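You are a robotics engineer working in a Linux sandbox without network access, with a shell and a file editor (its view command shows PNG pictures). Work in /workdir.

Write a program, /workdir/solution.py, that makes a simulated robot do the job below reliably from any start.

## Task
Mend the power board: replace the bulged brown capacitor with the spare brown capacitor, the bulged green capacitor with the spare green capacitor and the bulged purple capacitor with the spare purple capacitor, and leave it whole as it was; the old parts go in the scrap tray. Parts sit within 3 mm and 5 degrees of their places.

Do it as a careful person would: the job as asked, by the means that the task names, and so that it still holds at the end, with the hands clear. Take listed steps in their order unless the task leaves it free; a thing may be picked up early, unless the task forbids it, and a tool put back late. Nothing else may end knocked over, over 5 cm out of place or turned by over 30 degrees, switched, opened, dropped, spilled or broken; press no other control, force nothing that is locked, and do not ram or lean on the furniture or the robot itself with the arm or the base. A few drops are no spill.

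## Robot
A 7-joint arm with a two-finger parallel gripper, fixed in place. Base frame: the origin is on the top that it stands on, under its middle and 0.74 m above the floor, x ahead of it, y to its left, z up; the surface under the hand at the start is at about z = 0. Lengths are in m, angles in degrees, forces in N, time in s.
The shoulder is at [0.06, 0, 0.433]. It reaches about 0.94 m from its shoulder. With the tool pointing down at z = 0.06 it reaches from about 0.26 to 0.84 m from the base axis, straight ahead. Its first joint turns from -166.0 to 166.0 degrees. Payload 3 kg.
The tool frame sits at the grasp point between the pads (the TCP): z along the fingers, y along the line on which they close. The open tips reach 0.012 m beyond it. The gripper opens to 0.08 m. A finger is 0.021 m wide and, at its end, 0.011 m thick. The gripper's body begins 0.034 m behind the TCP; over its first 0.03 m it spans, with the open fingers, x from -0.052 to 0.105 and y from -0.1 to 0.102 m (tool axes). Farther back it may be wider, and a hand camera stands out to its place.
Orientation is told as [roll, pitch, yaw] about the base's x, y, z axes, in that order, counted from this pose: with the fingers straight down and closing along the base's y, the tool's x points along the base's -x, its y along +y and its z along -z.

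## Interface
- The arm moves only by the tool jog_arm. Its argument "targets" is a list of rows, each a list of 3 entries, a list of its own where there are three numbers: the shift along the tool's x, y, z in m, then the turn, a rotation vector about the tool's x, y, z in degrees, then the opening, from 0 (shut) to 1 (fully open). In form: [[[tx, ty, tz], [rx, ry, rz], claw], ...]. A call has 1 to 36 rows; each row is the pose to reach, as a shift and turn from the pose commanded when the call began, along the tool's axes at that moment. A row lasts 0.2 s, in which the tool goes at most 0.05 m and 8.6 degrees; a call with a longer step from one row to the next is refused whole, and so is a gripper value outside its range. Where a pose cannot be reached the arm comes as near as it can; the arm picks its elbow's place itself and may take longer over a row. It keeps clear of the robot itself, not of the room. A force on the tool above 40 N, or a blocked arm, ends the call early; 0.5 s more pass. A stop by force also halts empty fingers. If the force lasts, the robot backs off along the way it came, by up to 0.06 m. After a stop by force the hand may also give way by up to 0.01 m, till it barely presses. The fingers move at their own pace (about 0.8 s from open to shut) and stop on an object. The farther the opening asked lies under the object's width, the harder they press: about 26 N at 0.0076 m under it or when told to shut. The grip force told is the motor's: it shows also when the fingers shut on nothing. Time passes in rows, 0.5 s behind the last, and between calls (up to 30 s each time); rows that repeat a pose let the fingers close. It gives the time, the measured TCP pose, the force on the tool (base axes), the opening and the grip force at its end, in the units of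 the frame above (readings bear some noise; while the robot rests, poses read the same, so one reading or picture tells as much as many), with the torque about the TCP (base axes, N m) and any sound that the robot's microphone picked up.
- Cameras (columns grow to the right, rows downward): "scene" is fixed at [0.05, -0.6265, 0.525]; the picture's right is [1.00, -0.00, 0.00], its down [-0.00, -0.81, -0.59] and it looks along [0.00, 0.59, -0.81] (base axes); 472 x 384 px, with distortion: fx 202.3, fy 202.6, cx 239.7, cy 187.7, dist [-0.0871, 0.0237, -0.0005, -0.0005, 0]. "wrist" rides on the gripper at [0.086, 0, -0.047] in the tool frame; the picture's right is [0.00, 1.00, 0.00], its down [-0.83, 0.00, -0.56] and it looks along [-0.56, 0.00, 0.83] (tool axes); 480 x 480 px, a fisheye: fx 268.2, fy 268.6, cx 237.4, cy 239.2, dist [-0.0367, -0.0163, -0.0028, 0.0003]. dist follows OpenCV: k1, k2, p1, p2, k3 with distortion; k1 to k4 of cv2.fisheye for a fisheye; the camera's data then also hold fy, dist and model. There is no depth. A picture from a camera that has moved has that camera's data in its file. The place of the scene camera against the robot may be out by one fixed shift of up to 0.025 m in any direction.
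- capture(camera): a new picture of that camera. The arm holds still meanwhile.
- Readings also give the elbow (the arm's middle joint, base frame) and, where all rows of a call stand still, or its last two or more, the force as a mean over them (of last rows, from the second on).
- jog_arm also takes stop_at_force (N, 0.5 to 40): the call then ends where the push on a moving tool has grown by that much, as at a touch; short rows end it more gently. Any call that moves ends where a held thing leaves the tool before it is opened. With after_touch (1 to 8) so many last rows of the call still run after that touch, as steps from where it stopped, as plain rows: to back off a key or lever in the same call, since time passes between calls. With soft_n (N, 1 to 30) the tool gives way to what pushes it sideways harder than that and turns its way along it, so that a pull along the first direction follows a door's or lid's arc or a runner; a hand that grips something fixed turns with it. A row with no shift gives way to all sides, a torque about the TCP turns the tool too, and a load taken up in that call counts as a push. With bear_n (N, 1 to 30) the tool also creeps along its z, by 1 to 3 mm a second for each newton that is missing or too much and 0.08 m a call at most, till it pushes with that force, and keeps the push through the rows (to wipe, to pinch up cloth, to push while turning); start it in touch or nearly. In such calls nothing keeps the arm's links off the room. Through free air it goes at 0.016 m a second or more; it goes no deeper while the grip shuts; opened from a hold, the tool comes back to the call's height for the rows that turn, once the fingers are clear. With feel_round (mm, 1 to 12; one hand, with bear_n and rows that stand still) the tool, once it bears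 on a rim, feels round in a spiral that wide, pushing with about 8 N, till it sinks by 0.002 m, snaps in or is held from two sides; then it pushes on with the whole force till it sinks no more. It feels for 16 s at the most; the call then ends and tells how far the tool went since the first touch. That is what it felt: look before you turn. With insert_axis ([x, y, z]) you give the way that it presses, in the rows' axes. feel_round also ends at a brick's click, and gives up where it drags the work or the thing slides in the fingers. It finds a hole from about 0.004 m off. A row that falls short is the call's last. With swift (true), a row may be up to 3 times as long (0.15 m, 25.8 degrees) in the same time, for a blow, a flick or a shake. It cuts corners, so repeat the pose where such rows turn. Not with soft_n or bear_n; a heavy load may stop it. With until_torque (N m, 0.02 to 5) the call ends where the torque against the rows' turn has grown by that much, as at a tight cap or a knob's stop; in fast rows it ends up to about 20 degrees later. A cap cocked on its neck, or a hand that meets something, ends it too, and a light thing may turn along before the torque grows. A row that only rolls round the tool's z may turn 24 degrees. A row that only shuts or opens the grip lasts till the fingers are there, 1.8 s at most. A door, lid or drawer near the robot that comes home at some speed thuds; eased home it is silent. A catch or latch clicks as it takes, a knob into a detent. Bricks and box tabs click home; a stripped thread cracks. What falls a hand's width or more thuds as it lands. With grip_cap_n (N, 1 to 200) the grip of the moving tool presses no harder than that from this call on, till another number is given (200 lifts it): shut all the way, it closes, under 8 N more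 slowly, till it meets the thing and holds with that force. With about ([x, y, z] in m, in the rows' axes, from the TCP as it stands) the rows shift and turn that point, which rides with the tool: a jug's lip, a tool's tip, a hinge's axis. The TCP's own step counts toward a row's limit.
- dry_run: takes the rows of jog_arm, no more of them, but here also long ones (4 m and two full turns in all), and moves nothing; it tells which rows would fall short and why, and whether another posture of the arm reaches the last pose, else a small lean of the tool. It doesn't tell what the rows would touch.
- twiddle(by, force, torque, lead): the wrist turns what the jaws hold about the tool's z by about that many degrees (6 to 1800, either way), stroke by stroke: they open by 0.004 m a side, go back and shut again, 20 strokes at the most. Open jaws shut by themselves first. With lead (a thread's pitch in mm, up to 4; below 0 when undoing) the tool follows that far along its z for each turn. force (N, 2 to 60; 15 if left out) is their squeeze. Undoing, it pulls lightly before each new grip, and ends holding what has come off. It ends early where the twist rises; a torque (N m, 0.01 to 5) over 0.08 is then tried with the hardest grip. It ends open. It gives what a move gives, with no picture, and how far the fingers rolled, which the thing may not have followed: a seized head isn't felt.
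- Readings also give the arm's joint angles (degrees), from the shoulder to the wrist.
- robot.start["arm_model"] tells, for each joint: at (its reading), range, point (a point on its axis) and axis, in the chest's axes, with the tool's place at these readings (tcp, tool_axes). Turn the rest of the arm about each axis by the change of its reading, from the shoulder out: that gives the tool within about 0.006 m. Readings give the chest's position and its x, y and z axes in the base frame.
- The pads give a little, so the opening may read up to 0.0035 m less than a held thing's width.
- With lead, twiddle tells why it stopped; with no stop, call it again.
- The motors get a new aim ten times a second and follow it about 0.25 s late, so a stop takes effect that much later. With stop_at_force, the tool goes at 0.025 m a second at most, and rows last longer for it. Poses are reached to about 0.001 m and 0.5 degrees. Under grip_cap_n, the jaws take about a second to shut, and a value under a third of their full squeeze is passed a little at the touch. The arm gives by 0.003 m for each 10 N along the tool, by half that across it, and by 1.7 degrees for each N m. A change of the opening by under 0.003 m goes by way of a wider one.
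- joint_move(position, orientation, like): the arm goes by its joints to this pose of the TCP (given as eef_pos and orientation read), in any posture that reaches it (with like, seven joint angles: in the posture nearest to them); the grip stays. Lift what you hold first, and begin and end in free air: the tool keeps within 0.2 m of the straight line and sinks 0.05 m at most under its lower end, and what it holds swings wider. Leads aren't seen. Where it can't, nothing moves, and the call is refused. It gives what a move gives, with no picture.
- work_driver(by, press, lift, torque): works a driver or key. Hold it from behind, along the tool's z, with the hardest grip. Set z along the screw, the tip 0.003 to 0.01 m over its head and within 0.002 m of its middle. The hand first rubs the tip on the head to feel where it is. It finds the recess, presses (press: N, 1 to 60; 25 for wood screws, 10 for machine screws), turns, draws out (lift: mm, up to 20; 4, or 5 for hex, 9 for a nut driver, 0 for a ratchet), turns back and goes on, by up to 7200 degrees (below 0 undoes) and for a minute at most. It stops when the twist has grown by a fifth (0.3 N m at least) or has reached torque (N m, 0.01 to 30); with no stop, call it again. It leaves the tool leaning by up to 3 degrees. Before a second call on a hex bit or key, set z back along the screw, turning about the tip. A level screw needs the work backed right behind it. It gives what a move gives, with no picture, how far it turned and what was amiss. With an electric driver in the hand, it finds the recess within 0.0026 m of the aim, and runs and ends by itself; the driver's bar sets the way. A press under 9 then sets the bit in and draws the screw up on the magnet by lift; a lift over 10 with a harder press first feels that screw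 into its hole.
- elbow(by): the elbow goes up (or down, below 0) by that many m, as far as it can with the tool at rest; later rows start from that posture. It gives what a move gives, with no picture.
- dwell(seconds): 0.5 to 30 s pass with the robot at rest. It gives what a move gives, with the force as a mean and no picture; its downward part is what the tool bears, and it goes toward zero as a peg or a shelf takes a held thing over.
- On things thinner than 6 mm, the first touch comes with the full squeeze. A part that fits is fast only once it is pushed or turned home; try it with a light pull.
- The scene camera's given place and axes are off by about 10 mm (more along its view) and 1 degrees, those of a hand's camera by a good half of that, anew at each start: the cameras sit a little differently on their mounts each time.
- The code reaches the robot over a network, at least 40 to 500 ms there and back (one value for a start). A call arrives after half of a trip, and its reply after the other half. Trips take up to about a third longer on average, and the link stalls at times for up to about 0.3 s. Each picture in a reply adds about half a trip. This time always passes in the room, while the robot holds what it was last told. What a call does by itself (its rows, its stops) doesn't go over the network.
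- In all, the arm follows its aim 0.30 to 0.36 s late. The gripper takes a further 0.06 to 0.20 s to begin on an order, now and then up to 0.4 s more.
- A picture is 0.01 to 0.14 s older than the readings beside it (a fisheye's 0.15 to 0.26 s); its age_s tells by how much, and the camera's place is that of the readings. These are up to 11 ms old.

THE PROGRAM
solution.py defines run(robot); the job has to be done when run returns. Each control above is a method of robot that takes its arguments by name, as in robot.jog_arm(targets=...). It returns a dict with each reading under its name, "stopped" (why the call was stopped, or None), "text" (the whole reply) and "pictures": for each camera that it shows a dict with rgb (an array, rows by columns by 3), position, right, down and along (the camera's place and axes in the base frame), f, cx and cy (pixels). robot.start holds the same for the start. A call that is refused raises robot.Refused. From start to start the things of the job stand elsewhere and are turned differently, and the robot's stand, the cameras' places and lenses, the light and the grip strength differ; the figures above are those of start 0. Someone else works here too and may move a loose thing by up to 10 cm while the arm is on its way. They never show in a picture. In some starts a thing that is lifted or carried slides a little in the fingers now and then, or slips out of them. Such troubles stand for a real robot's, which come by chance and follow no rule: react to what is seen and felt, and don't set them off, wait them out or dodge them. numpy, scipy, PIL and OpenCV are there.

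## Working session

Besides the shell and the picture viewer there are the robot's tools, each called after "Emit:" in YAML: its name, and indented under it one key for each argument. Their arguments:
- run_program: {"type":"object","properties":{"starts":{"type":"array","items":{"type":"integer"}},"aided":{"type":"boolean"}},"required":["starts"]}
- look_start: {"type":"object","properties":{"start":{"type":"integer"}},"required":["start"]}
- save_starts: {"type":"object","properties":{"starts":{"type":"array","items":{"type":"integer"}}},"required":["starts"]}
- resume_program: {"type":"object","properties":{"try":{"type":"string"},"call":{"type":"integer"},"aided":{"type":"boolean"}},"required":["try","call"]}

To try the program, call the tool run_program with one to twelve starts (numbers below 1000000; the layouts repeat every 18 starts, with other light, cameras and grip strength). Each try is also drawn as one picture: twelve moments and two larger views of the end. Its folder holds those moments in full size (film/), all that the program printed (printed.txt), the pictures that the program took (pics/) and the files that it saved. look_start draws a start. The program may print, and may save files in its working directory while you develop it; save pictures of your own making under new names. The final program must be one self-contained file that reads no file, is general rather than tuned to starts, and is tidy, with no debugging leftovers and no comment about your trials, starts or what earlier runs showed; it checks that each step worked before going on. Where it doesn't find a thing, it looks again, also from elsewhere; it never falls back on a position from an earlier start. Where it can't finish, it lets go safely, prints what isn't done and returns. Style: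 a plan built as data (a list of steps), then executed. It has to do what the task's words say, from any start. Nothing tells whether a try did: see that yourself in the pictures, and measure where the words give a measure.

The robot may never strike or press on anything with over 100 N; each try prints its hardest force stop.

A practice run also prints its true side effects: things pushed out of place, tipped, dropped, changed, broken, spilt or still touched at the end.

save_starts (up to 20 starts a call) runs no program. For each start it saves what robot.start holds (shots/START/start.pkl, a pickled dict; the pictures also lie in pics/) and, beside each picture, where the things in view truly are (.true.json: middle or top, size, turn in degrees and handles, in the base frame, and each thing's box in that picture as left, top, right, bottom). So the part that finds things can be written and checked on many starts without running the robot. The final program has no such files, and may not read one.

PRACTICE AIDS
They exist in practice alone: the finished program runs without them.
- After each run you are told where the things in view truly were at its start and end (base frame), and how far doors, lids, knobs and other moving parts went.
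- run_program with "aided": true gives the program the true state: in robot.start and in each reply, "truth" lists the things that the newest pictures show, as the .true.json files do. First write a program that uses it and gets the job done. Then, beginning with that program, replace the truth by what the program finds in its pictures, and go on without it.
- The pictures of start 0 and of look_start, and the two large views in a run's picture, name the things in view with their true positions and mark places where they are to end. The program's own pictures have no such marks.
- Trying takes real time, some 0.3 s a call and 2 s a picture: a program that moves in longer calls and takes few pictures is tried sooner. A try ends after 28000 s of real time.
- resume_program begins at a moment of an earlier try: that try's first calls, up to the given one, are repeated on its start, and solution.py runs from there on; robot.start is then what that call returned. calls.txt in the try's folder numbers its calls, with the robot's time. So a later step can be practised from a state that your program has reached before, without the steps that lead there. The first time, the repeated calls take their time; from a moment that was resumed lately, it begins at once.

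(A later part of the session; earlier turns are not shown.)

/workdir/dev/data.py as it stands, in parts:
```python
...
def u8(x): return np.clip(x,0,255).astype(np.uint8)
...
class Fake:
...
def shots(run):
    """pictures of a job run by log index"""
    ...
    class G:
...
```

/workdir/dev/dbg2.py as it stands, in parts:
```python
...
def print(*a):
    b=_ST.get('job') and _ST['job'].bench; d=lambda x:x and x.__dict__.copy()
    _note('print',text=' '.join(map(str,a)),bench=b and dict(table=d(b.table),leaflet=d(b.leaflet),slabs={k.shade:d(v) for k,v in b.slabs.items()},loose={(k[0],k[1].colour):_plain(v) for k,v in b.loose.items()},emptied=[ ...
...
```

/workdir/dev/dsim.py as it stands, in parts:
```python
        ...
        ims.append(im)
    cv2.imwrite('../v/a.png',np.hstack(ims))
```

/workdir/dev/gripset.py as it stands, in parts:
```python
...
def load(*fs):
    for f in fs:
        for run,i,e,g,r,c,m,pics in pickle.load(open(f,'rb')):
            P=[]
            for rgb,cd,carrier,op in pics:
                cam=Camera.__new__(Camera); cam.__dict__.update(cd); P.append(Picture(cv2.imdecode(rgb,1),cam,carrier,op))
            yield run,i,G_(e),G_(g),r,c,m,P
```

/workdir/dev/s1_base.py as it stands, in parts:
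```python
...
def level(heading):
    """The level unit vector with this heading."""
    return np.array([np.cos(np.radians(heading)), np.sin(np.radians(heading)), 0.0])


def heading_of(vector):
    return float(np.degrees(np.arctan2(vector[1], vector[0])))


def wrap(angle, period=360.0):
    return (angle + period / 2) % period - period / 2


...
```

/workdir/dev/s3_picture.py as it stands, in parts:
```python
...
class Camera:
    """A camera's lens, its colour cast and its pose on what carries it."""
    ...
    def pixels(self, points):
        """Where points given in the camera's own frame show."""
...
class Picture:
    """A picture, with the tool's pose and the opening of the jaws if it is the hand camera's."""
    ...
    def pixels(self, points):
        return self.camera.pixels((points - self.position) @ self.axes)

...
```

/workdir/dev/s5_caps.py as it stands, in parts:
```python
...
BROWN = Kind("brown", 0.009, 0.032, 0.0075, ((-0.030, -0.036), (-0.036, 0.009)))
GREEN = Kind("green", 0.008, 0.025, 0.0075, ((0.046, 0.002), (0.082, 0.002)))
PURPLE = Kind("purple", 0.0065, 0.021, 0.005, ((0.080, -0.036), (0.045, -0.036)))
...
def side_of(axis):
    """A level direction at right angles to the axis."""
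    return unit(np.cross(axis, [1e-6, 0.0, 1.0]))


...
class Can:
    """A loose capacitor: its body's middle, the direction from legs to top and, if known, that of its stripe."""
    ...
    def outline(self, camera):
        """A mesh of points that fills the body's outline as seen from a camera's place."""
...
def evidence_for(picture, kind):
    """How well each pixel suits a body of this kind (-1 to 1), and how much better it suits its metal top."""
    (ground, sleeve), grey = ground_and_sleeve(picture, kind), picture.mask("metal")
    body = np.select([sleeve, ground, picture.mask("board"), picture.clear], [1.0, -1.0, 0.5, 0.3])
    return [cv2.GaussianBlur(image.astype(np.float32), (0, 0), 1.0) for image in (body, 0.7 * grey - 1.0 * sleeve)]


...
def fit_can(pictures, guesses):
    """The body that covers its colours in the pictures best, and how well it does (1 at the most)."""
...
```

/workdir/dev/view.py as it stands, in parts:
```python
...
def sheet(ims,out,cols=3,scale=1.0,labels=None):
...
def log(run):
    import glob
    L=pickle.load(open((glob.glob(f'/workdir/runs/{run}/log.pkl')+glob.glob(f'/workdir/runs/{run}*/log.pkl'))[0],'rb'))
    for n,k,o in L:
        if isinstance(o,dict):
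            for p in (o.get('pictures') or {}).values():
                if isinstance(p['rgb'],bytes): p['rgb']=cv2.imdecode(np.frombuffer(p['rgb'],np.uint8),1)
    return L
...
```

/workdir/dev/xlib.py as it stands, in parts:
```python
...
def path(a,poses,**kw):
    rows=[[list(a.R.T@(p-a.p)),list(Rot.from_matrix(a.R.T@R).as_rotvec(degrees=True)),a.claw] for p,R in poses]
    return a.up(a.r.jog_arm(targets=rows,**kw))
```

View /workdir/v/a.png

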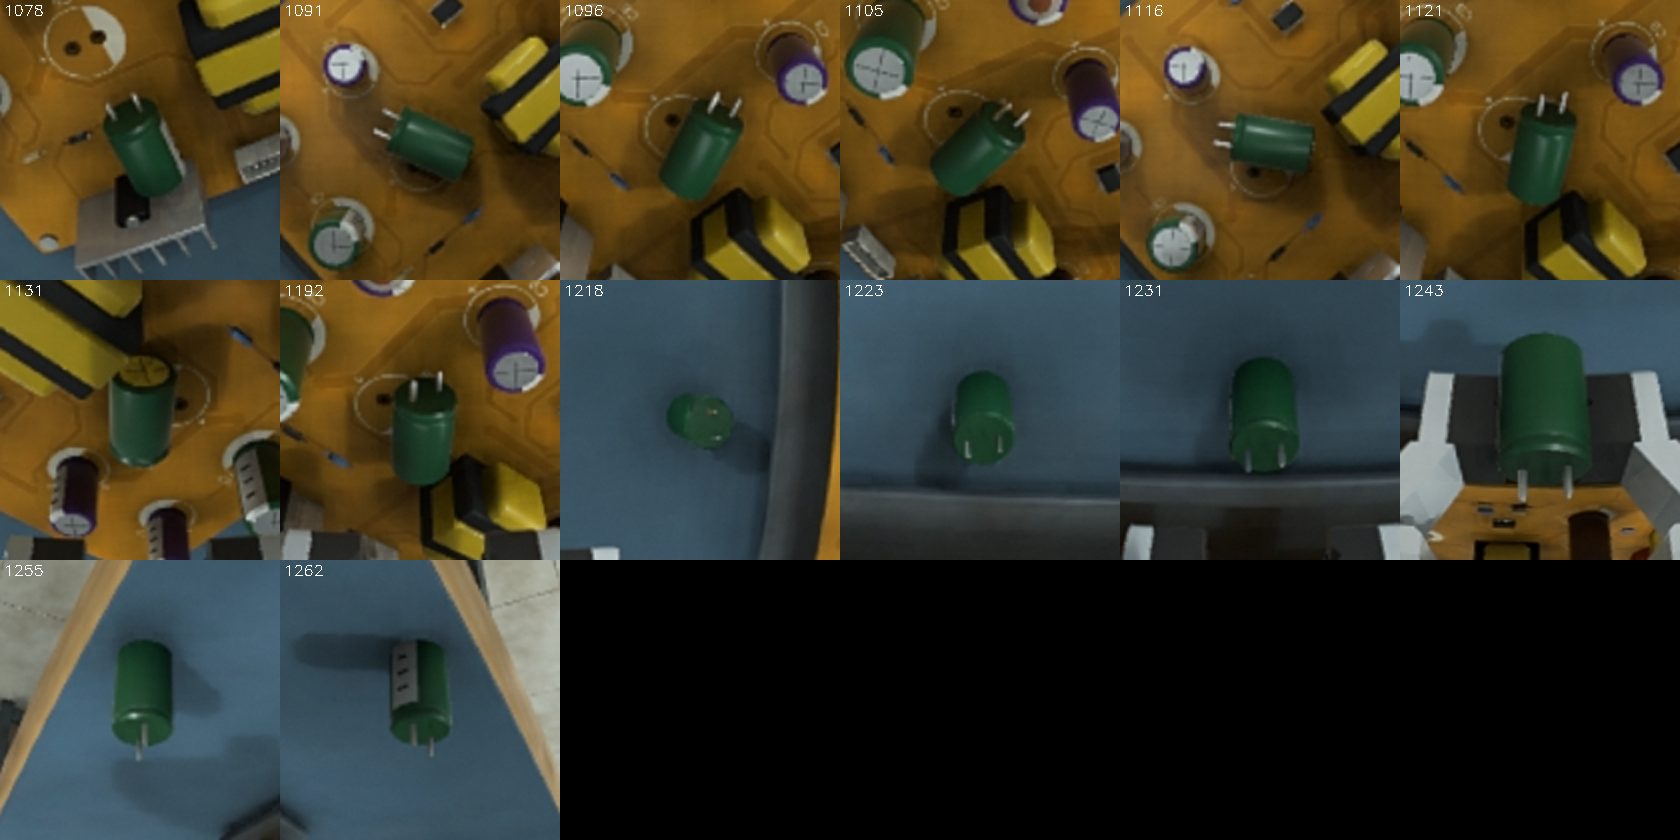

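```bash
cd /workdir/dev; cat > showfit.py <<'EOF'
"""showfit.py RUN logindex... : fit_can results over picture and evidence"""
from data import *
import sys
KK=dict(brown=BROWN,green=GREEN,purple=PURPLE); ims=[]
for a in sys.argv[1:]:
    if '_' in a: G=shots(a+'/'); L=G.log; continue
    k=L[int(a)][1]; v=k['value'][0]; can=Can(KK[v['kind']],v['centre'],v['axis'])
    for _,j in k['args'][0]:
        p=G[j]; x,y=p.pixels(can.centre).astype(int); e=evidence_for(p,can.kind)[0]
        for im in (u8(p.rgb*1.3),np.dstack([u8((e+1)*127)]*3)):
            im=cv2.resize(np.pad(im,((60,60),(60,60),(0,0)))[y:y+120,x:x+120],None,fx=2.5,fy=2.5,interpolation=cv2.INTER_CUBIC)
            h=cv2.convexHull(((p.pixels(can.outline(p.position)).reshape(-1,2)-[x,y]+60.5)*2.5).astype(np.int32)); cv2.polylines(im,[h],True,(255,0,0),1); cv2.putText(im,f"{a} {k['value'][1]:.2f}",(3,15),0,0.5,(0,255,255),1); ims.append(im)
sheet(ims,'../v/a.png',cols=6)
EOF
python tr.py 054_start3018/ -q | grep -B6 "could not be grasped" | cut -c1-150;  python tr.py 054_start3010/ -q | grep -B10 -A22 "does not show in the fingers" | grep -v "dry\|REF" | cut -c1-150; python showfit.py 054_start3020 1122 1132 1224 1232
```

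```text
972     fit_can (can(green [ 290.5 -192.3   38.2] 53) 0.733)
974 == drags ((spare green))
981     fit_can (can(green [ 290.4 -192.    38.2] 54) 0.794)
986 == inspect ((spare green) [ 290.8 -205.1   38.2])
995     fit_can (can(green [ 283.8 -198.6   38.8] 52) 0.788)
1004     fit_can (can(green [ 284.8 -197.    38.8] 47) 0.371)
1007 >>> the spare green capacitor could not be grasped
1290     find_roll (grip([-5.8  0.6  4.1] l6.0 r91.5) 0.693)
1291 == turn_spare_for_socket (purple)
1293 == seat_spare (purple)
1294 == plug (board ((0.08 -0.036)) (180))
1303     fit_rim (block([303.8 -47.1] 8.2) (1, 4))
1304     track (True block([303.8 -47.1] 8.2))
1305     locate_grip (grip([-5.8  1.   2.9] l-8.4 r91.5) 0.168)
1306     find_roll (grip([-5.8  1.   2.9] l-8.4 r63.8) 0.501)
1307 == put_down ()
1317 >>> the sound top of the spare purple capacitor does not show in the fingers
1318 == recover ()
1321 == take_spare (purple)
1322 == pick_up ((spare purple))
1323 == inspect ((spare purple) [ 471.2 -174.2   12.3])
1332     fit_can (can(purple [ 472.2 -181.6    6.5] 90) 0.899)
1340     fit_can (can(purple [ 472.2 -189.     6.5] 92) 0.687)
1345 == stand_spare_up (purple)
1346 == lay_at_edge ()
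1353     track_edge [ 0.  -1.6 -0. ]
1358 == take_by_top ((spare purple))
1359 == find_stripe ((spare purple))
1369     fit_can (can(purple [ 471.  -191.4    6.6] -89) 0.681)
1370 >>> the spare purple capacitor does not show from its sides
1371 == recover ()
1374 == take_spare (purple)
1375 == pick_up ((spare purple))
1376 == inspect ((spare purple) [ 471.2 -183.2    6.5])
1387     fit_can (can(purple [ 471.2 -191.4    6.6] 91) 0.804)
1395     fit_can (can(purple [ 471.3 -193.     6.6] -88) 0.759)
1400 == stand_spare_up (purple)
1401 == lay_at_edge ()
1407     track_edge [-0.   1.4  0. ]
```

View /workdir/v/a.png

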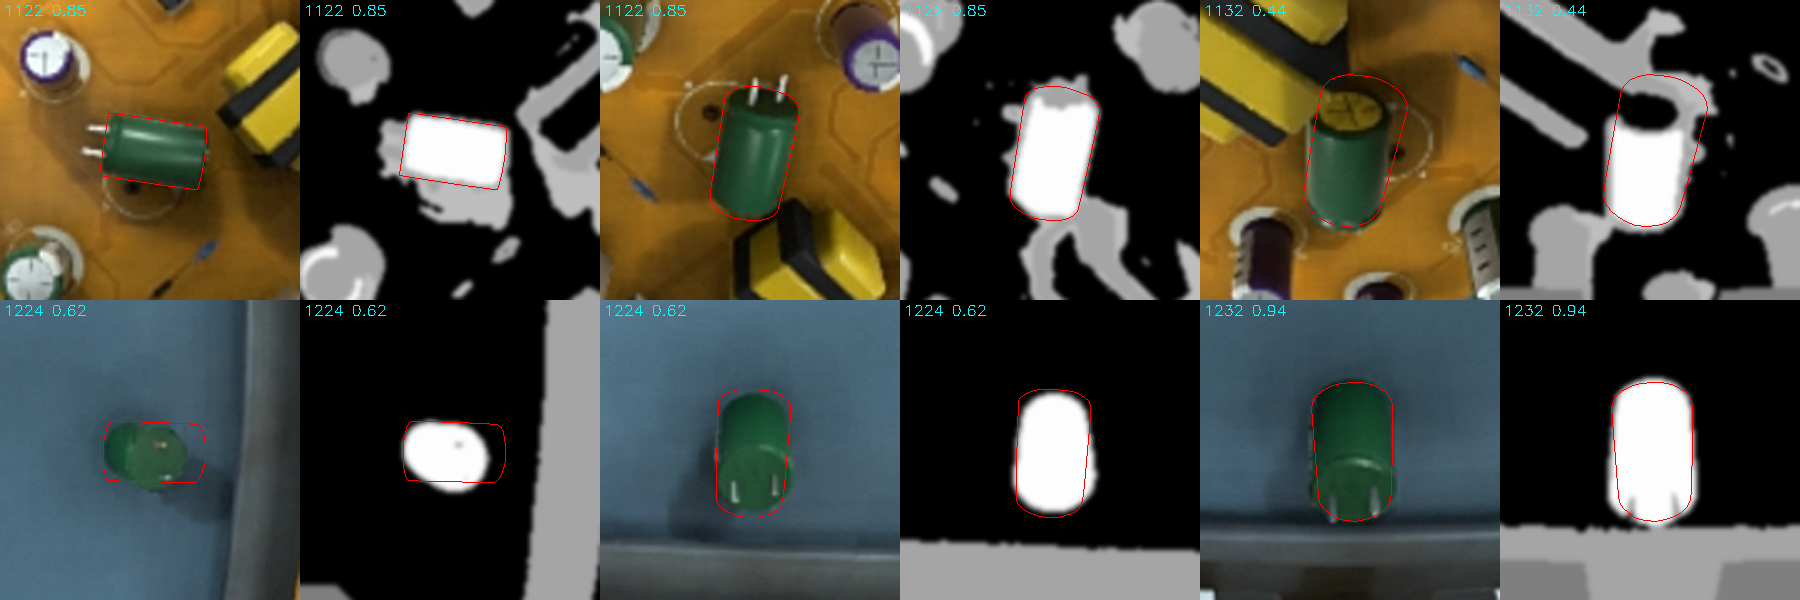

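```bash
cd /workdir/dev; cat > evd.py <<'EOF'
"""collect the confirm fits of lying cans (picture crops as data) with truth"""
from data import *
from multiprocessing import Pool
import sys
KK=dict(brown=BROWN,green=GREEN,purple=PURPLE)
def one(run):
    G=shots(run); L=G.log; out=[]
    for i,(n,k,o) in enumerate(L):
        if n=='note' and k.get('name')=='fit_can' and len(k['args'][1])==1 and len(k['args'][0])==1:
            g=k['args'][1][0]; j=k['args'][0][0][1]
            if abs(g['axis'][2])>0.5: continue
            T=[t for t in L[j][2].get('truth') or [] if g['kind']+' capacitor' in t['name'] and 'centre' in t and np.linalg.norm(np.array(t['centre'])-g['centre'])<0.014 and 80<t['tilt']<100]
            if T: out.append((run,i,g,k['value'],T[0],L[j][2]['pictures']['wrist']['rgb'],L[j][1],{a:b for a,b in L[0][2]['pictures']['wrist'].items() if a!='rgb'}))
    return out
if __name__=='__main__':
    runs=sorted(os.path.basename(os.path.dirname(f))+'/' for a in sys.argv[1:] for f in glob.glob(f'../runs/{a}_start*/log.pkl'))
    R=sum(Pool(2).map(one,runs),[]); pickle.dump(R,open('../v/evd.pkl','wb')); print(len(R))
EOF
python evd.py 044 048 049 050 051 054; cat > evd2.py <<'EOF'
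from data import *
from multiprocessing import Pool
import sys
KK=dict(brown=BROWN,green=GREEN,purple=PURPLE)
R=pickle.load(open('../v/evd.pkl','rb'))
def pic(r):
    k=r[6]; cam=Camera(r[7]); cam.offset,cam.axes,cam.gain=k['offset'],k['axes'],k['gain']; return Picture(r[5],cam,k['pose'],k['opening'])
def err(r,c,a):
    ax=level(r[4]['yaw']+90); d=(c-np.array(r[4]['centre'])-ax*0.003)*1000
    return d@ax,d@side_of(ax),wrap(heading_of(a)-heading_of(ax),180),d[2]
def one(n):
    r=R[n]; g=r[2]; can,q=fit_can([pic(r)],[Can(KK[g['kind']],g['centre'],g['axis'],g['stripe'])]); return *err(r,can.centre,can.axis),q
def show(name,E):
    E=np.abs(np.array(E)); print(name,*[f'{n} {np.percentile(E[:,k],[50,90,97,100]).round(1)}' for k,n in enumerate(('along','across','turn','z'))])
if __name__=='__main__':
    A=np.array([err(r,r[2]['centre'],r[2]['axis']) for r in R]); B=np.array([err(r,r[3][0]['centre'],r[3][0]['axis']) for r in R]); C=np.array(Pool(2).map(one,range(len(R))))
    show('guess',A); show('logged',B); show('new',C); print('quality',np.sort(C[:,4])[:8])
    for n in np.argsort(-np.maximum(np.abs(C[:,0])/2,np.abs(C[:,2])/3))[:12]: print(R[n][0],R[n][1],R[n][2]['kind'],A[n].round(1),B[n].round(1),C[n].round(1))
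EOF
time python evd2.py
```

```text
459
guess along [0.6 5.8 6.2 7.2] across [0.2 0.6 0.9 4.6] turn [ 0.7  2.2  3.6 70.5] z [0.5 1.4 2.2 4.8]
logged along [ 1.   5.6  7.4 16.3] across [0.3 0.8 1.2 4.7] turn [ 0.5  2.7  7.3 39.5] z [0.5 1.4 2.2 4.8]
new along [ 1.   5.6  7.4 15.7] across [0.3 0.8 1.2 4.7] turn [ 0.5  2.7  7.3 39.5] z [0.5 1.4 2.2 4.8]
quality [0.215 0.257 0.334 0.361 0.368 0.371 0.379 0.395]
054_start3019/ 856 green [-5.5  0.7 -3.1  1.1] [ 2.6 -4.7 39.5  1.1] [ 2.6 -4.7 39.5  1.1  0.5]
054_start3019/ 1214 purple [-5.8  0.3 -4.9  1.7] [ -3.1   4.6 -23.7   1.7] [ -3.1   4.6 -23.7   1.7   0.7]
044_start12/ 272 brown [-5.5 -0.7  0.5 -0. ] [-16.3  -0.4   0.5  -0. ] [-15.7  -0.4  -0.   -0.    0.5]
044_start12/ 299 brown [-6.3 -0.3  0.4  2.1] [-15.2  -0.5  -1.4   2.1] [-15.2  -0.5  -1.1   2.1   0.4]
044_start12/ 244 brown [-5.  -0.1 -0.1  1.2] [-15.2  -0.3   0.4   1.2] [-14.5  -0.3   0.6   1.2   0.4]
054_start3022/ 1238 purple [-0.7  0.9  4.2  2.3] [  4.2   2.8 -20.1   2.3] [  4.2   2.8 -20.1   2.3   0.4]
054_start3011/ 354 brown [ 1.1 -0.9  3.1  2.7] [  2.3   2.7 -20.1   2.7] [  2.3   2.7 -20.1   2.7   0.6]
044_start12/ 326 brown [-6.5 -0.4 -0.2  2.1] [-13.   -0.    1.    2.1] [-12.4  -0.1   0.8   2.1   0.5]
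054_start3019/ 880 green [-6.4  0.6  2.4  2.4] [-10.4  -0.4   3.    2.4] [-10.4  -0.4   3.    2.4   0.4]
054_start3018/ 324 brown [-0.4  1.1 -4.2  0.2] [-9.  -2.2 -8.5  0.2] [-9.  -2.2 -8.5  0.2  0.5]
044_start14/ 560 purple [-0.6 -0.2  0.1  0.6] [-8.7 -1.3 -9.9  0.6] [ -8.5  -1.2 -10.    0.6   0.6]
051_start3012/ 199 brown [-4.8 -0.5  1.6  3.3] [-8.3 -0.3  1.2  3.3] [-8.3 -0.3  1.2  3.3  0.5]
real	0m16.008s
user	0m30.148s
sys	0m1.061s
```

```bash
cd /workdir/dev && ls && cat build.sh && sh build.sh && wc -l s*.py ../solution.py
```

```text
build.sh
cal0.py
carry.py
chk.py
data.py
dbg.py
dbg2.py
dsim.py
e1.py
e10.py
e11.py
e12.py
e13.py
e2.py
e3.py
e4.py
e5.py
e6.py
e7.py
e8.py
e9.py
ed.py
evb.py
evc.py
evd.py
evd2.py
evg.py
evg2.py
evins.py
evp.py
grips.py
gripset.py
insp.py
kin0.py
low.py
margins.py
margins2.py
model.py
moved.py
pol.py
s1_base.py
s2_motion.py
s3_picture.py
s4_find.py
s5_caps.py
s6_hand.py
s7_bench.py
s8_eyes.py
s9_job.py
showfit.py
stripes.py
t.py
t2.py
t3.py
tb.py
tr.py
view.py
weak.py
x1.py
x2.py
x3.py
x4.py
x5.py
x6.py
x7.py
xlib.py
cd /workdir/dev
if [ "$1" = final ]; then cat s[1-9]_*.py > ../solution.py; else cat s[1-9]_*.py dbg2.py $1 > ../solution.py; fi
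python -c "import ast;ast.parse(open('../solution.py').read());exec(open('../solution.py').read())"; wc -l ../solution.py
2068 ../solution.py
   125 s1_base.py
   286 s2_motion.py
   136 s3_picture.py
   149 s4_find.py
   217 s5_caps.py
   149 s6_hand.py
   111 s7_bench.py
   187 s8_eyes.py
   651 s9_job.py
    13 showfit.py
    30 stripes.py
  2068 ../solution.py
  4122 total
```

```bash
cd /workdir/dev && cat s1_base.py s2_motion.py
```

```text
"""Mend the power board: swap its three bulged capacitors for the spares.

Lengths are in metres, angles in degrees, forces in newtons.  A pose is a pair
(position, axes) in the base frame, with the axes as the columns of a matrix.
"""
from dataclasses import dataclass, replace
from functools import lru_cache
from itertools import islice

import cv2
import numpy as np
from scipy import ndimage
from scipy.optimize import least_squares, minimize
from scipy.spatial.transform import Rotation


class Setback(Exception):
    """A step did not work out."""


class NoWay(Setback):
    """The arm cannot get to a pose."""


class Slipped(Setback):
    """What was held has left the fingers."""


class Lost(Setback):
    """A thing was not found anywhere."""


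# --------------------------------------------------------------------------- geometry

UP = np.array([0.0, 0.0, 1.0])
TOOL_DOWN = np.diag([-1.0, 1.0, -1.0])


def turn(axis, angle):
    return Rotation.from_euler(axis, angle, degrees=True).as_matrix()


def turn_vector(matrix):
    return Rotation.from_matrix(matrix).as_rotvec(degrees=True)


def turn_by(vector):
    return Rotation.from_rotvec(vector, degrees=True).as_matrix()


def level(heading):
    """The level unit vector with this heading."""
    return np.array([np.cos(np.radians(heading)), np.sin(np.radians(heading)), 0.0])


def heading_of(vector):
    return float(np.degrees(np.arctan2(vector[1], vector[0])))


def wrap(angle, period=360.0):
    return (angle + period / 2) % period - period / 2


def at_height(point, z):
    return np.array([point[0], point[1], z])


def apart(one, other):
    """The distance in plan."""
    return np.linalg.norm(one[..., :2] - other[..., :2], axis=-1)


def hand_axes(heading, tilt=0.0):
    """Tool axes with the camera towards `heading` and the fingers tilted from straight down towards it."""
    return turn("z", heading + 180) @ turn("y", tilt) @ TOOL_DOWN


def axes_from_angles(angles):
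    return turn("xyz", angles) @ TOOL_DOWN


def angles_from_axes(axes):
    m = axes @ TOOL_DOWN
    yaw = np.arctan2(m[1, 0], m[0, 0])
    rest = turn("z", -np.degrees(yaw)) @ m
    return np.degrees([np.arctan2(-rest[1, 2], rest[1, 1]), np.arctan2(-rest[2, 0], rest[0, 0]), yaw])


def between(start, end, step, turn_step=7.0):
    """Poses on the straight way from one pose (left out) to another."""
    shift, twist = end[0] - start[0], turn_vector(start[1].T @ end[1])
    count = max(1, int(np.ceil(max(np.linalg.norm(shift) / step, np.linalg.norm(twist) / turn_step))))
    return [(start[0] + shift * k / count, start[1] @ turn_by(twist * k / count)) for k in range(1, count + 1)]


def lattice(*ranges):
    return np.stack(np.meshgrid(*ranges, indexing="ij"), -1)


@dataclass
class Block:
    """An upright box, or with `rounding` equal to its half sizes an upright cylinder."""
    centre: np.ndarray
    heading: float
    half: tuple
    top: float
    bottom: float = -1.0
    rounding: float = 0.0

    def local(self, points):
        return (points[..., :2] - self.centre[:2]) @ turn("z", self.heading)[:2, :2]

    def world(self, points):
        return points @ turn("z", self.heading).T + at_height(self.centre, self.top)

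    def distance_in_plan(self, points):
        out = np.abs(self.local(points)) - self.half + self.rounding
        return np.linalg.norm(np.maximum(out, 0), axis=-1) + np.minimum(out.max(-1), 0) - self.rounding

    def distance(self, points):
        plan = self.distance_in_plan(points)
        rise = np.maximum(points[..., 2] - self.top, self.bottom - points[..., 2])
        return np.hypot(np.maximum(plan, 0), np.maximum(rise, 0)) + np.minimum(np.maximum(plan, rise), 0)


# --------------------------------------------------------------------------- the arm

TIGHTEST_ELBOW = 170.0  # folded further, the arm comes too near the robot's body
JOINT_MARGIN = 2.5
FULL_OPENING = 0.08
FINGER_TIP = 0.012
FINGER_HALF_WIDTH = 0.0105
FINGER_PROFILE = ((FINGER_TIP, 0.011), (0.002, 0.012), (-0.0035, 0.022), (-0.012, 0.022), (-0.024, 0.027))
ROBOT_STAND = [
    Block(np.array([0.0, 0.05]), 0.0, (0.152, 0.177), 0.101),
    Block(np.array([0.02, 0.0]), 0.0, (0.115, 0.095), 0.24, rounding=0.07),
    Block(np.array([0.06, 0.0]), 0.0, (0.075, 0.075), 0.5, rounding=0.075),
]


def spheres(xs, ys, zs, radius):
    centres = lattice(xs, ys, zs).reshape(-1, 3)
    return np.column_stack([centres, np.full(len(centres), radius)])


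HAND = np.vstack([
    spheres(np.linspace(-0.024, 0.024, 4), np.linspace(-0.094, 0.094, 13), [-0.042], 0.008),
    spheres([-0.018, 0.018], [-0.088, 0.088], [-0.06, -0.085], 0.016),
    spheres([0.0], np.linspace(-0.074, 0.074, 7), [-0.072], 0.034),
    spheres([-0.037], [-0.015, 0.015], [-0.077, -0.1], 0.02),
    spheres([0.094], [0.0], [-0.057], 0.023),
    spheres([0.07], [0.0], [-0.082], 0.016),
    spheres([0.045], [0.0], [-0.1], 0.02),
    spheres([0.0], [0.0], [-0.125], 0.06),
    spheres([0.0], [0.0], [-0.18, -0.24], 0.07),
])
NO_LOAD = np.zeros((0, 4))


@lru_cache
def fingers(opening, count=3):
    """Points on the two fingers, in the tool frame."""
    across = np.linspace(-FINGER_HALF_WIDTH, FINGER_HALF_WIDTH, count)
    return np.vstack([spheres(across, side * (opening / 2 + np.linspace(0, thickness, count)), [z], 0.0)
                      for z, thickness in FINGER_PROFILE for side in (-1, 1)])


class Kinematics:
    """The arm's geometry; every method works on many postures at once."""

    def __init__(self, start):
        model, chest, origin = start["arm_model"], np.array(start["chest axes"]).T, np.array(start["chest position"])
        self.reference = np.array(model["at"])
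        self.low, self.high = np.array(model["range"]).T
        self.high[3] = min(self.high[3], TIGHTEST_ELBOW)
        self.points = np.array(model["point"]) @ chest.T + origin
        self.axes = np.array(model["axis"]) @ chest.T
        self.axes /= np.linalg.norm(self.axes, axis=1, keepdims=True)
        self.tcp = chest @ model["tcp"] + origin
        self.tool = Rotation.from_matrix(chest @ np.array(model["tool_axes"]).T).as_matrix()

    def forward(self, postures):
        """TCP, tool axes, joint points and joint axes."""
        rotation, shift = np.tile(np.eye(3), (len(postures), 1, 1)), np.zeros((len(postures), 3))
        points, axes = [], []
        for point, axis, angle in zip(self.points, self.axes, (postures - self.reference).T):
            points.append(rotation @ point + shift)
            axes.append(rotation @ axis)
            rotation = rotation @ turn_by(angle[:, None] * axis)
            shift = points[-1] - rotation @ point
        return rotation @ self.tcp + shift, rotation @ self.tool, np.stack(points, 1), np.stack(axes, 1)

    def pose(self, posture):
        tcp, tool = self.forward(posture[None])[:2]
        return tcp[0], tool[0]

    def solve(self, postures, pose, rounds, centring=0.0):
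        """Bring the postures to the pose by least joint motion; also tell which of them got there."""
        for done in range(rounds + 1):
            tcp, tool, points, axes = self.forward(postures)
            error = np.hstack([pose[0] - tcp, 0.2 * np.radians(turn_vector(pose[1] @ tool.transpose(0, 2, 1)))])
            if done == rounds:
                return postures, np.linalg.norm(error, axis=1) < 5e-4
            rates = np.concatenate([np.cross(axes, tcp[:, None] - points), 0.2 * axes], 2)
            inverse = rates @ np.linalg.inv(rates.transpose(0, 2, 1) @ rates + 2e-5 * np.eye(6))
            push = np.maximum(self.low + 20 - postures, 0) - np.maximum(postures - self.high + 20, 0)
            push = np.radians(push) * (centring if done < rounds - 4 else 0.0)
            error -= np.einsum("njk,nj->nk", rates, push)
            change = np.degrees(np.einsum("njk,nk->nj", inverse, error) + push)
            change *= 25 / np.maximum(np.abs(change).max(1, keepdims=True), 25)
            postures = np.clip(postures + change, self.low, self.high)

    def postures_for(self, pose, present):
        """A spread of postures that reach the pose."""
        bearing = heading_of(pose[0] - self.points[0])
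        seeds = [[bearing - swivel, 25, swivel, 130, forearm, 25, hand]
                 for swivel in (-30, 0, 30) for forearm in range(-150, 151, 50) for hand in (-160, -80, 0, 80)]
        postures, reached = self.solve(np.vstack([present, seeds]), pose, 24, centring=0.3)
        postures = postures[reached & (np.abs(postures[:, 2]) < 100)]
        return postures[np.unique(np.round(postures / 12), axis=0, return_index=True)[1]]

    def strain(self, postures):
        """How awkward each posture is: joints near their ends, the elbow low or to the side."""
        room = np.minimum(postures - self.low, self.high - postures)
        elbow = self.forward(postures)[2][:, 3]
        swivel = np.abs(postures[:, 2]) / 60 + np.maximum(0.55 - elbow[:, 2], 0) * 10
        return np.where(room.min(1) < JOINT_MARGIN, np.inf, (np.maximum(1 - room / 20, 0) ** 2).sum(1) * 3 + swivel)

    def body(self, postures, carried):
        """Sphere centres and radii of the hand, of the tool-frame spheres `carried`, and of wrist and forearm."""
        tcp, tool, points, _ = self.forward(postures)
        riding = np.vstack([HAND, carried])
        share = np.linspace(0, 1, 5)[:, None]
        forearm = points[:, None, 4] * (1 - share) + points[:, None, 3] * share
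        centres = np.concatenate([tcp[:, None] + riding[:, :3] @ tool.transpose(0, 2, 1), forearm], 1)
        return centres, np.concatenate([riding[:, 3], [0.09, 0.09, 0.075, 0.075, 0.09]])


class Arm:
    """Moves the robot.  `bench.distance(points)` tells how far points are from what stands about."""

    def __init__(self, robot, bench):
        self.robot, self.bench = robot, bench
        self.kinematics = Kinematics(robot.start)
        self.random = np.random.default_rng(0)
        self.load = NO_LOAD  # spheres (tool frame) that cover what is held, each as wide as that is
        self.blocked = []    # postures in which the arm met something
        self.jaws = min(robot.start["opening"], FULL_OPENING)
        self.read(robot.start)

    def read(self, reply, aim=None):
        """Take in a reply and see that the load is still held.  Rows count from the aim; a stop resets it."""
        self.position, self.axes = np.array(reply["eef_pos"]), axes_from_angles(reply["orientation"])
        self.posture, self.opening = np.array(reply["joint angles"]), reply["opening"]
        self.force = np.array(reply.get("mean force", reply["contact_force"]))
        self.stopped, self.heard = bool(reply["stopped"]), str(reply.get("heard") or "")
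        self.aim = self.pose if aim is None or self.stopped or np.linalg.norm(aim[0] - self.position) > 0.004 else aim
        if len(self.load) and self.jaws == 0 and self.opening < 2 * self.load[0, 3] - 0.005:
            self.load = NO_LOAD
            raise Slipped("the fingers are empty")

    @property
    def pose(self):
        return self.position, self.axes

    # ---- planning

    def gaps(self, postures, opening=None):
        """Least distance to anything for each posture: of hand and arm, and of the fingers with their load."""
        carried = np.vstack([fingers(self.opening if opening is None else opening), self.load])
        centres, radii = self.kinematics.body(postures, carried)
        gap = self.bench.distance(centres) - radii
        for block in ROBOT_STAND:
            gap[:, :-3] = np.minimum(gap[:, :-3], block.distance(centres[:, :-3]) - radii[:-3])
        for posture in self.blocked:
            gap[:, 0] = np.minimum(gap[:, 0], (np.abs(postures - posture)[:, :4].max(1) - 4) / 500)
        front = np.zeros(len(radii), bool)
        front[len(HAND):len(HAND) + len(carried)] = True
        return gap[:, ~front].min(1), gap[:, front].min(1)

    def options(self, way, opening=None, margin=0.004):
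        """Postures, with their costs and best first, from which the tool can be jogged along a list of poses."""
        starts = self.kinematics.postures_for(way[0], self.posture)
        if not len(starts):
            return []
        postures, worst = starts, self.kinematics.strain(starts)
        body, front = self.gaps(starts, opening)
        worst[front < 0.006] = np.inf
        for start, end in zip(way, way[1:]):
            for pose in between(start, end, 0.015):
                postures, reached = self.kinematics.solve(postures, pose, 3)
                worst = np.maximum(worst, np.where(reached, self.kinematics.strain(postures), np.inf))
                body = np.minimum(body, self.gaps(postures, opening)[0])
        cost = worst + np.abs(starts - self.posture).max(1) / 150 + np.maximum(1 - body / 0.025, 0) * 2
        cost[body < margin] = np.inf
        return [(cost[k], starts[k]) for k in np.argsort(cost) if np.isfinite(cost[k])]

    def route_gap(self, route):
        """The least clearance along straight joint motions, with less asked close to the two ends."""
        postures = np.vstack([np.linspace(a, b, int(np.abs(b - a).max() / 3) + 2) for a, b in zip(route, route[1:])])
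        gap = np.minimum(*self.gaps(postures))
        from_start, from_end = (np.abs(postures - end).max(1) for end in (route[0], route[-1]))
        first, last = gap[[0, -1]] - 0.3 * np.abs(gap[[0, -1]])
        wanted = np.minimum(0.02, np.minimum(first + from_start * 3e-4, last + from_end * 3e-4))
        return (gap - wanted + 1e-3).min()

    def raised(self, posture, rise):
        kinematics = self.kinematics
        position, axes = kinematics.pose(posture)
        outward = level(heading_of(position)) * rise * self.random.uniform(0, 0.6)
        posture = kinematics.solve(posture[None], (position + rise * UP + outward, axes), 8)[0][0]
        return np.clip(posture, kinematics.low + JOINT_MARGIN, kinematics.high - JOINT_MARGIN)

    def route_to(self, goal, direct):
        routes = [[self.posture, goal]] if direct else []
        for rise in np.linspace(0.03, 0.3, 12):
            first, last = self.raised(self.posture, rise), self.raised(goal, rise)
            middle = self.raised((first + last) / 2 + self.random.normal(0, rise * 40, 7), rise / 2)
            routes += [[self.posture, self.raised((self.posture + goal) / 2, rise), goal],
                       [self.posture, first, last, goal], [self.posture, first, middle, last, goal]]
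        if len(self.load):
            routes.sort(key=self.overhang)
        return next((route for route in routes if self.route_gap(route) > 0), None)

    def overhang(self, route):
        """How far a route takes the load out over the floor."""
        postures = np.vstack([np.linspace(a, b, 12) for a, b in zip(route, route[1:])])
        return max(self.bench.table.distance_in_plan(self.kinematics.forward(postures)[0]).max(), 0.0)

    # ---- moving

    def swing(self, posture, pose=None, splits=2):
        """One straight joint motion, in halves if the robot refuses it whole; tell whether it was made."""
        aim = pose or self.kinematics.pose(posture)
        try:
            self.read(self.robot.joint_move(position=aim[0].tolist(), orientation=angles_from_axes(aim[1]).tolist(),
                                            like=posture.tolist()), aim)
        except self.robot.Refused:
            return (splits > 0 and self.swing((self.posture + posture) / 2, None, splits - 1)
                    and (self.stopped or self.swing(posture, aim, splits - 1)))
        return True

    def travel(self, goal, pose):
        """Go through free air to the posture that holds the pose; tell whether the arm got there."""
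        for attempt in range(3):
            route = self.route_to(goal, direct=attempt == 0)
            if route is None:
                return False
            stops = [stop for a, b in zip(route, route[1:])
                     for stop in np.linspace(a, b, int(np.abs(b - a).max() / 70) + 2)[1:]]
            for stop in stops:
                before, last = self.posture, stop is stops[-1]
                if not self.swing(stop, pose if last else None):
                    break
                if self.stopped:
                    self.rest()
                    self.blocked.append(self.posture)
                    self.swing(before)
                    raise Setback("the arm was stopped on its way")
                if last:
                    return True
                if np.abs(self.posture - stop).max() > 10:
                    break
        return False

    def rows(self, poses):
        origin, frame = self.aim
        return [[(frame.T @ (position - origin)).tolist(), turn_vector(frame.T @ axes).tolist(),
                 self.jaws / FULL_OPENING] for position, axes in poses]

    def shortfall(self, poses):
        """Why the tool would not get along these poses; empty if it would."""
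        return str(self.robot.dry_run(targets=self.rows(poses)).get("would fall short") or "")

    def can_hold(self, pose):
        """Whether some posture holds the tool at the pose, clear of the robot itself."""
        shortfall = self.shortfall([pose])
        return not shortfall or "another posture" in shortfall

    def reach(self, ways, opening=None, margin=0.004):
        """Go to the start of the best of several (penalty, list of poses); return that one's index."""
        ranked = sorted((cost + penalty, index, rank, posture) for index, (penalty, way) in enumerate(ways)
                        for rank, (cost, posture) in enumerate(self.options(way, opening, margin)[:3]))
        held = lru_cache(lambda index: self.can_hold(ways[index][1][-1]))
        for _, index, _, posture in islice((entry for entry in ranked if held(entry[1])), 8):
            way = ways[index][1]
            if self.travel(posture, way[0]) and (len(way) == 1 or not self.shortfall(way[1:])):
                return index
        raise NoWay("the arm finds no clear way there")

    def jog(self, position, axes=None, step=0.03, **options):
        """Move the tool straight to a pose; tell whether it got there unhindered."""
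        goal = (np.asarray(position, float), self.aim[1] if axes is None else axes)
        while True:
            poses = between(self.aim, goal, step)
            self.read(self.robot.jog_arm(targets=self.rows(poses[:36]), **options), poses[:36][-1])
            if self.stopped or len(poses) <= 36:
                return not self.stopped and np.linalg.norm(self.position - goal[0]) < 0.005

    def set_jaws(self, opening, **options):
        self.jaws = min(opening, FULL_OPENING)
        self.read(self.robot.jog_arm(targets=self.rows([self.aim]), **options), self.aim)

    def bear_down(self, force, **options):
        """Push along the tool with this force."""
        self.read(self.robot.jog_arm(targets=self.rows([self.aim] * 3), bear_n=force, **options))

    def rest(self):
        self.read(self.robot.dwell(seconds=0.5), self.aim)
```

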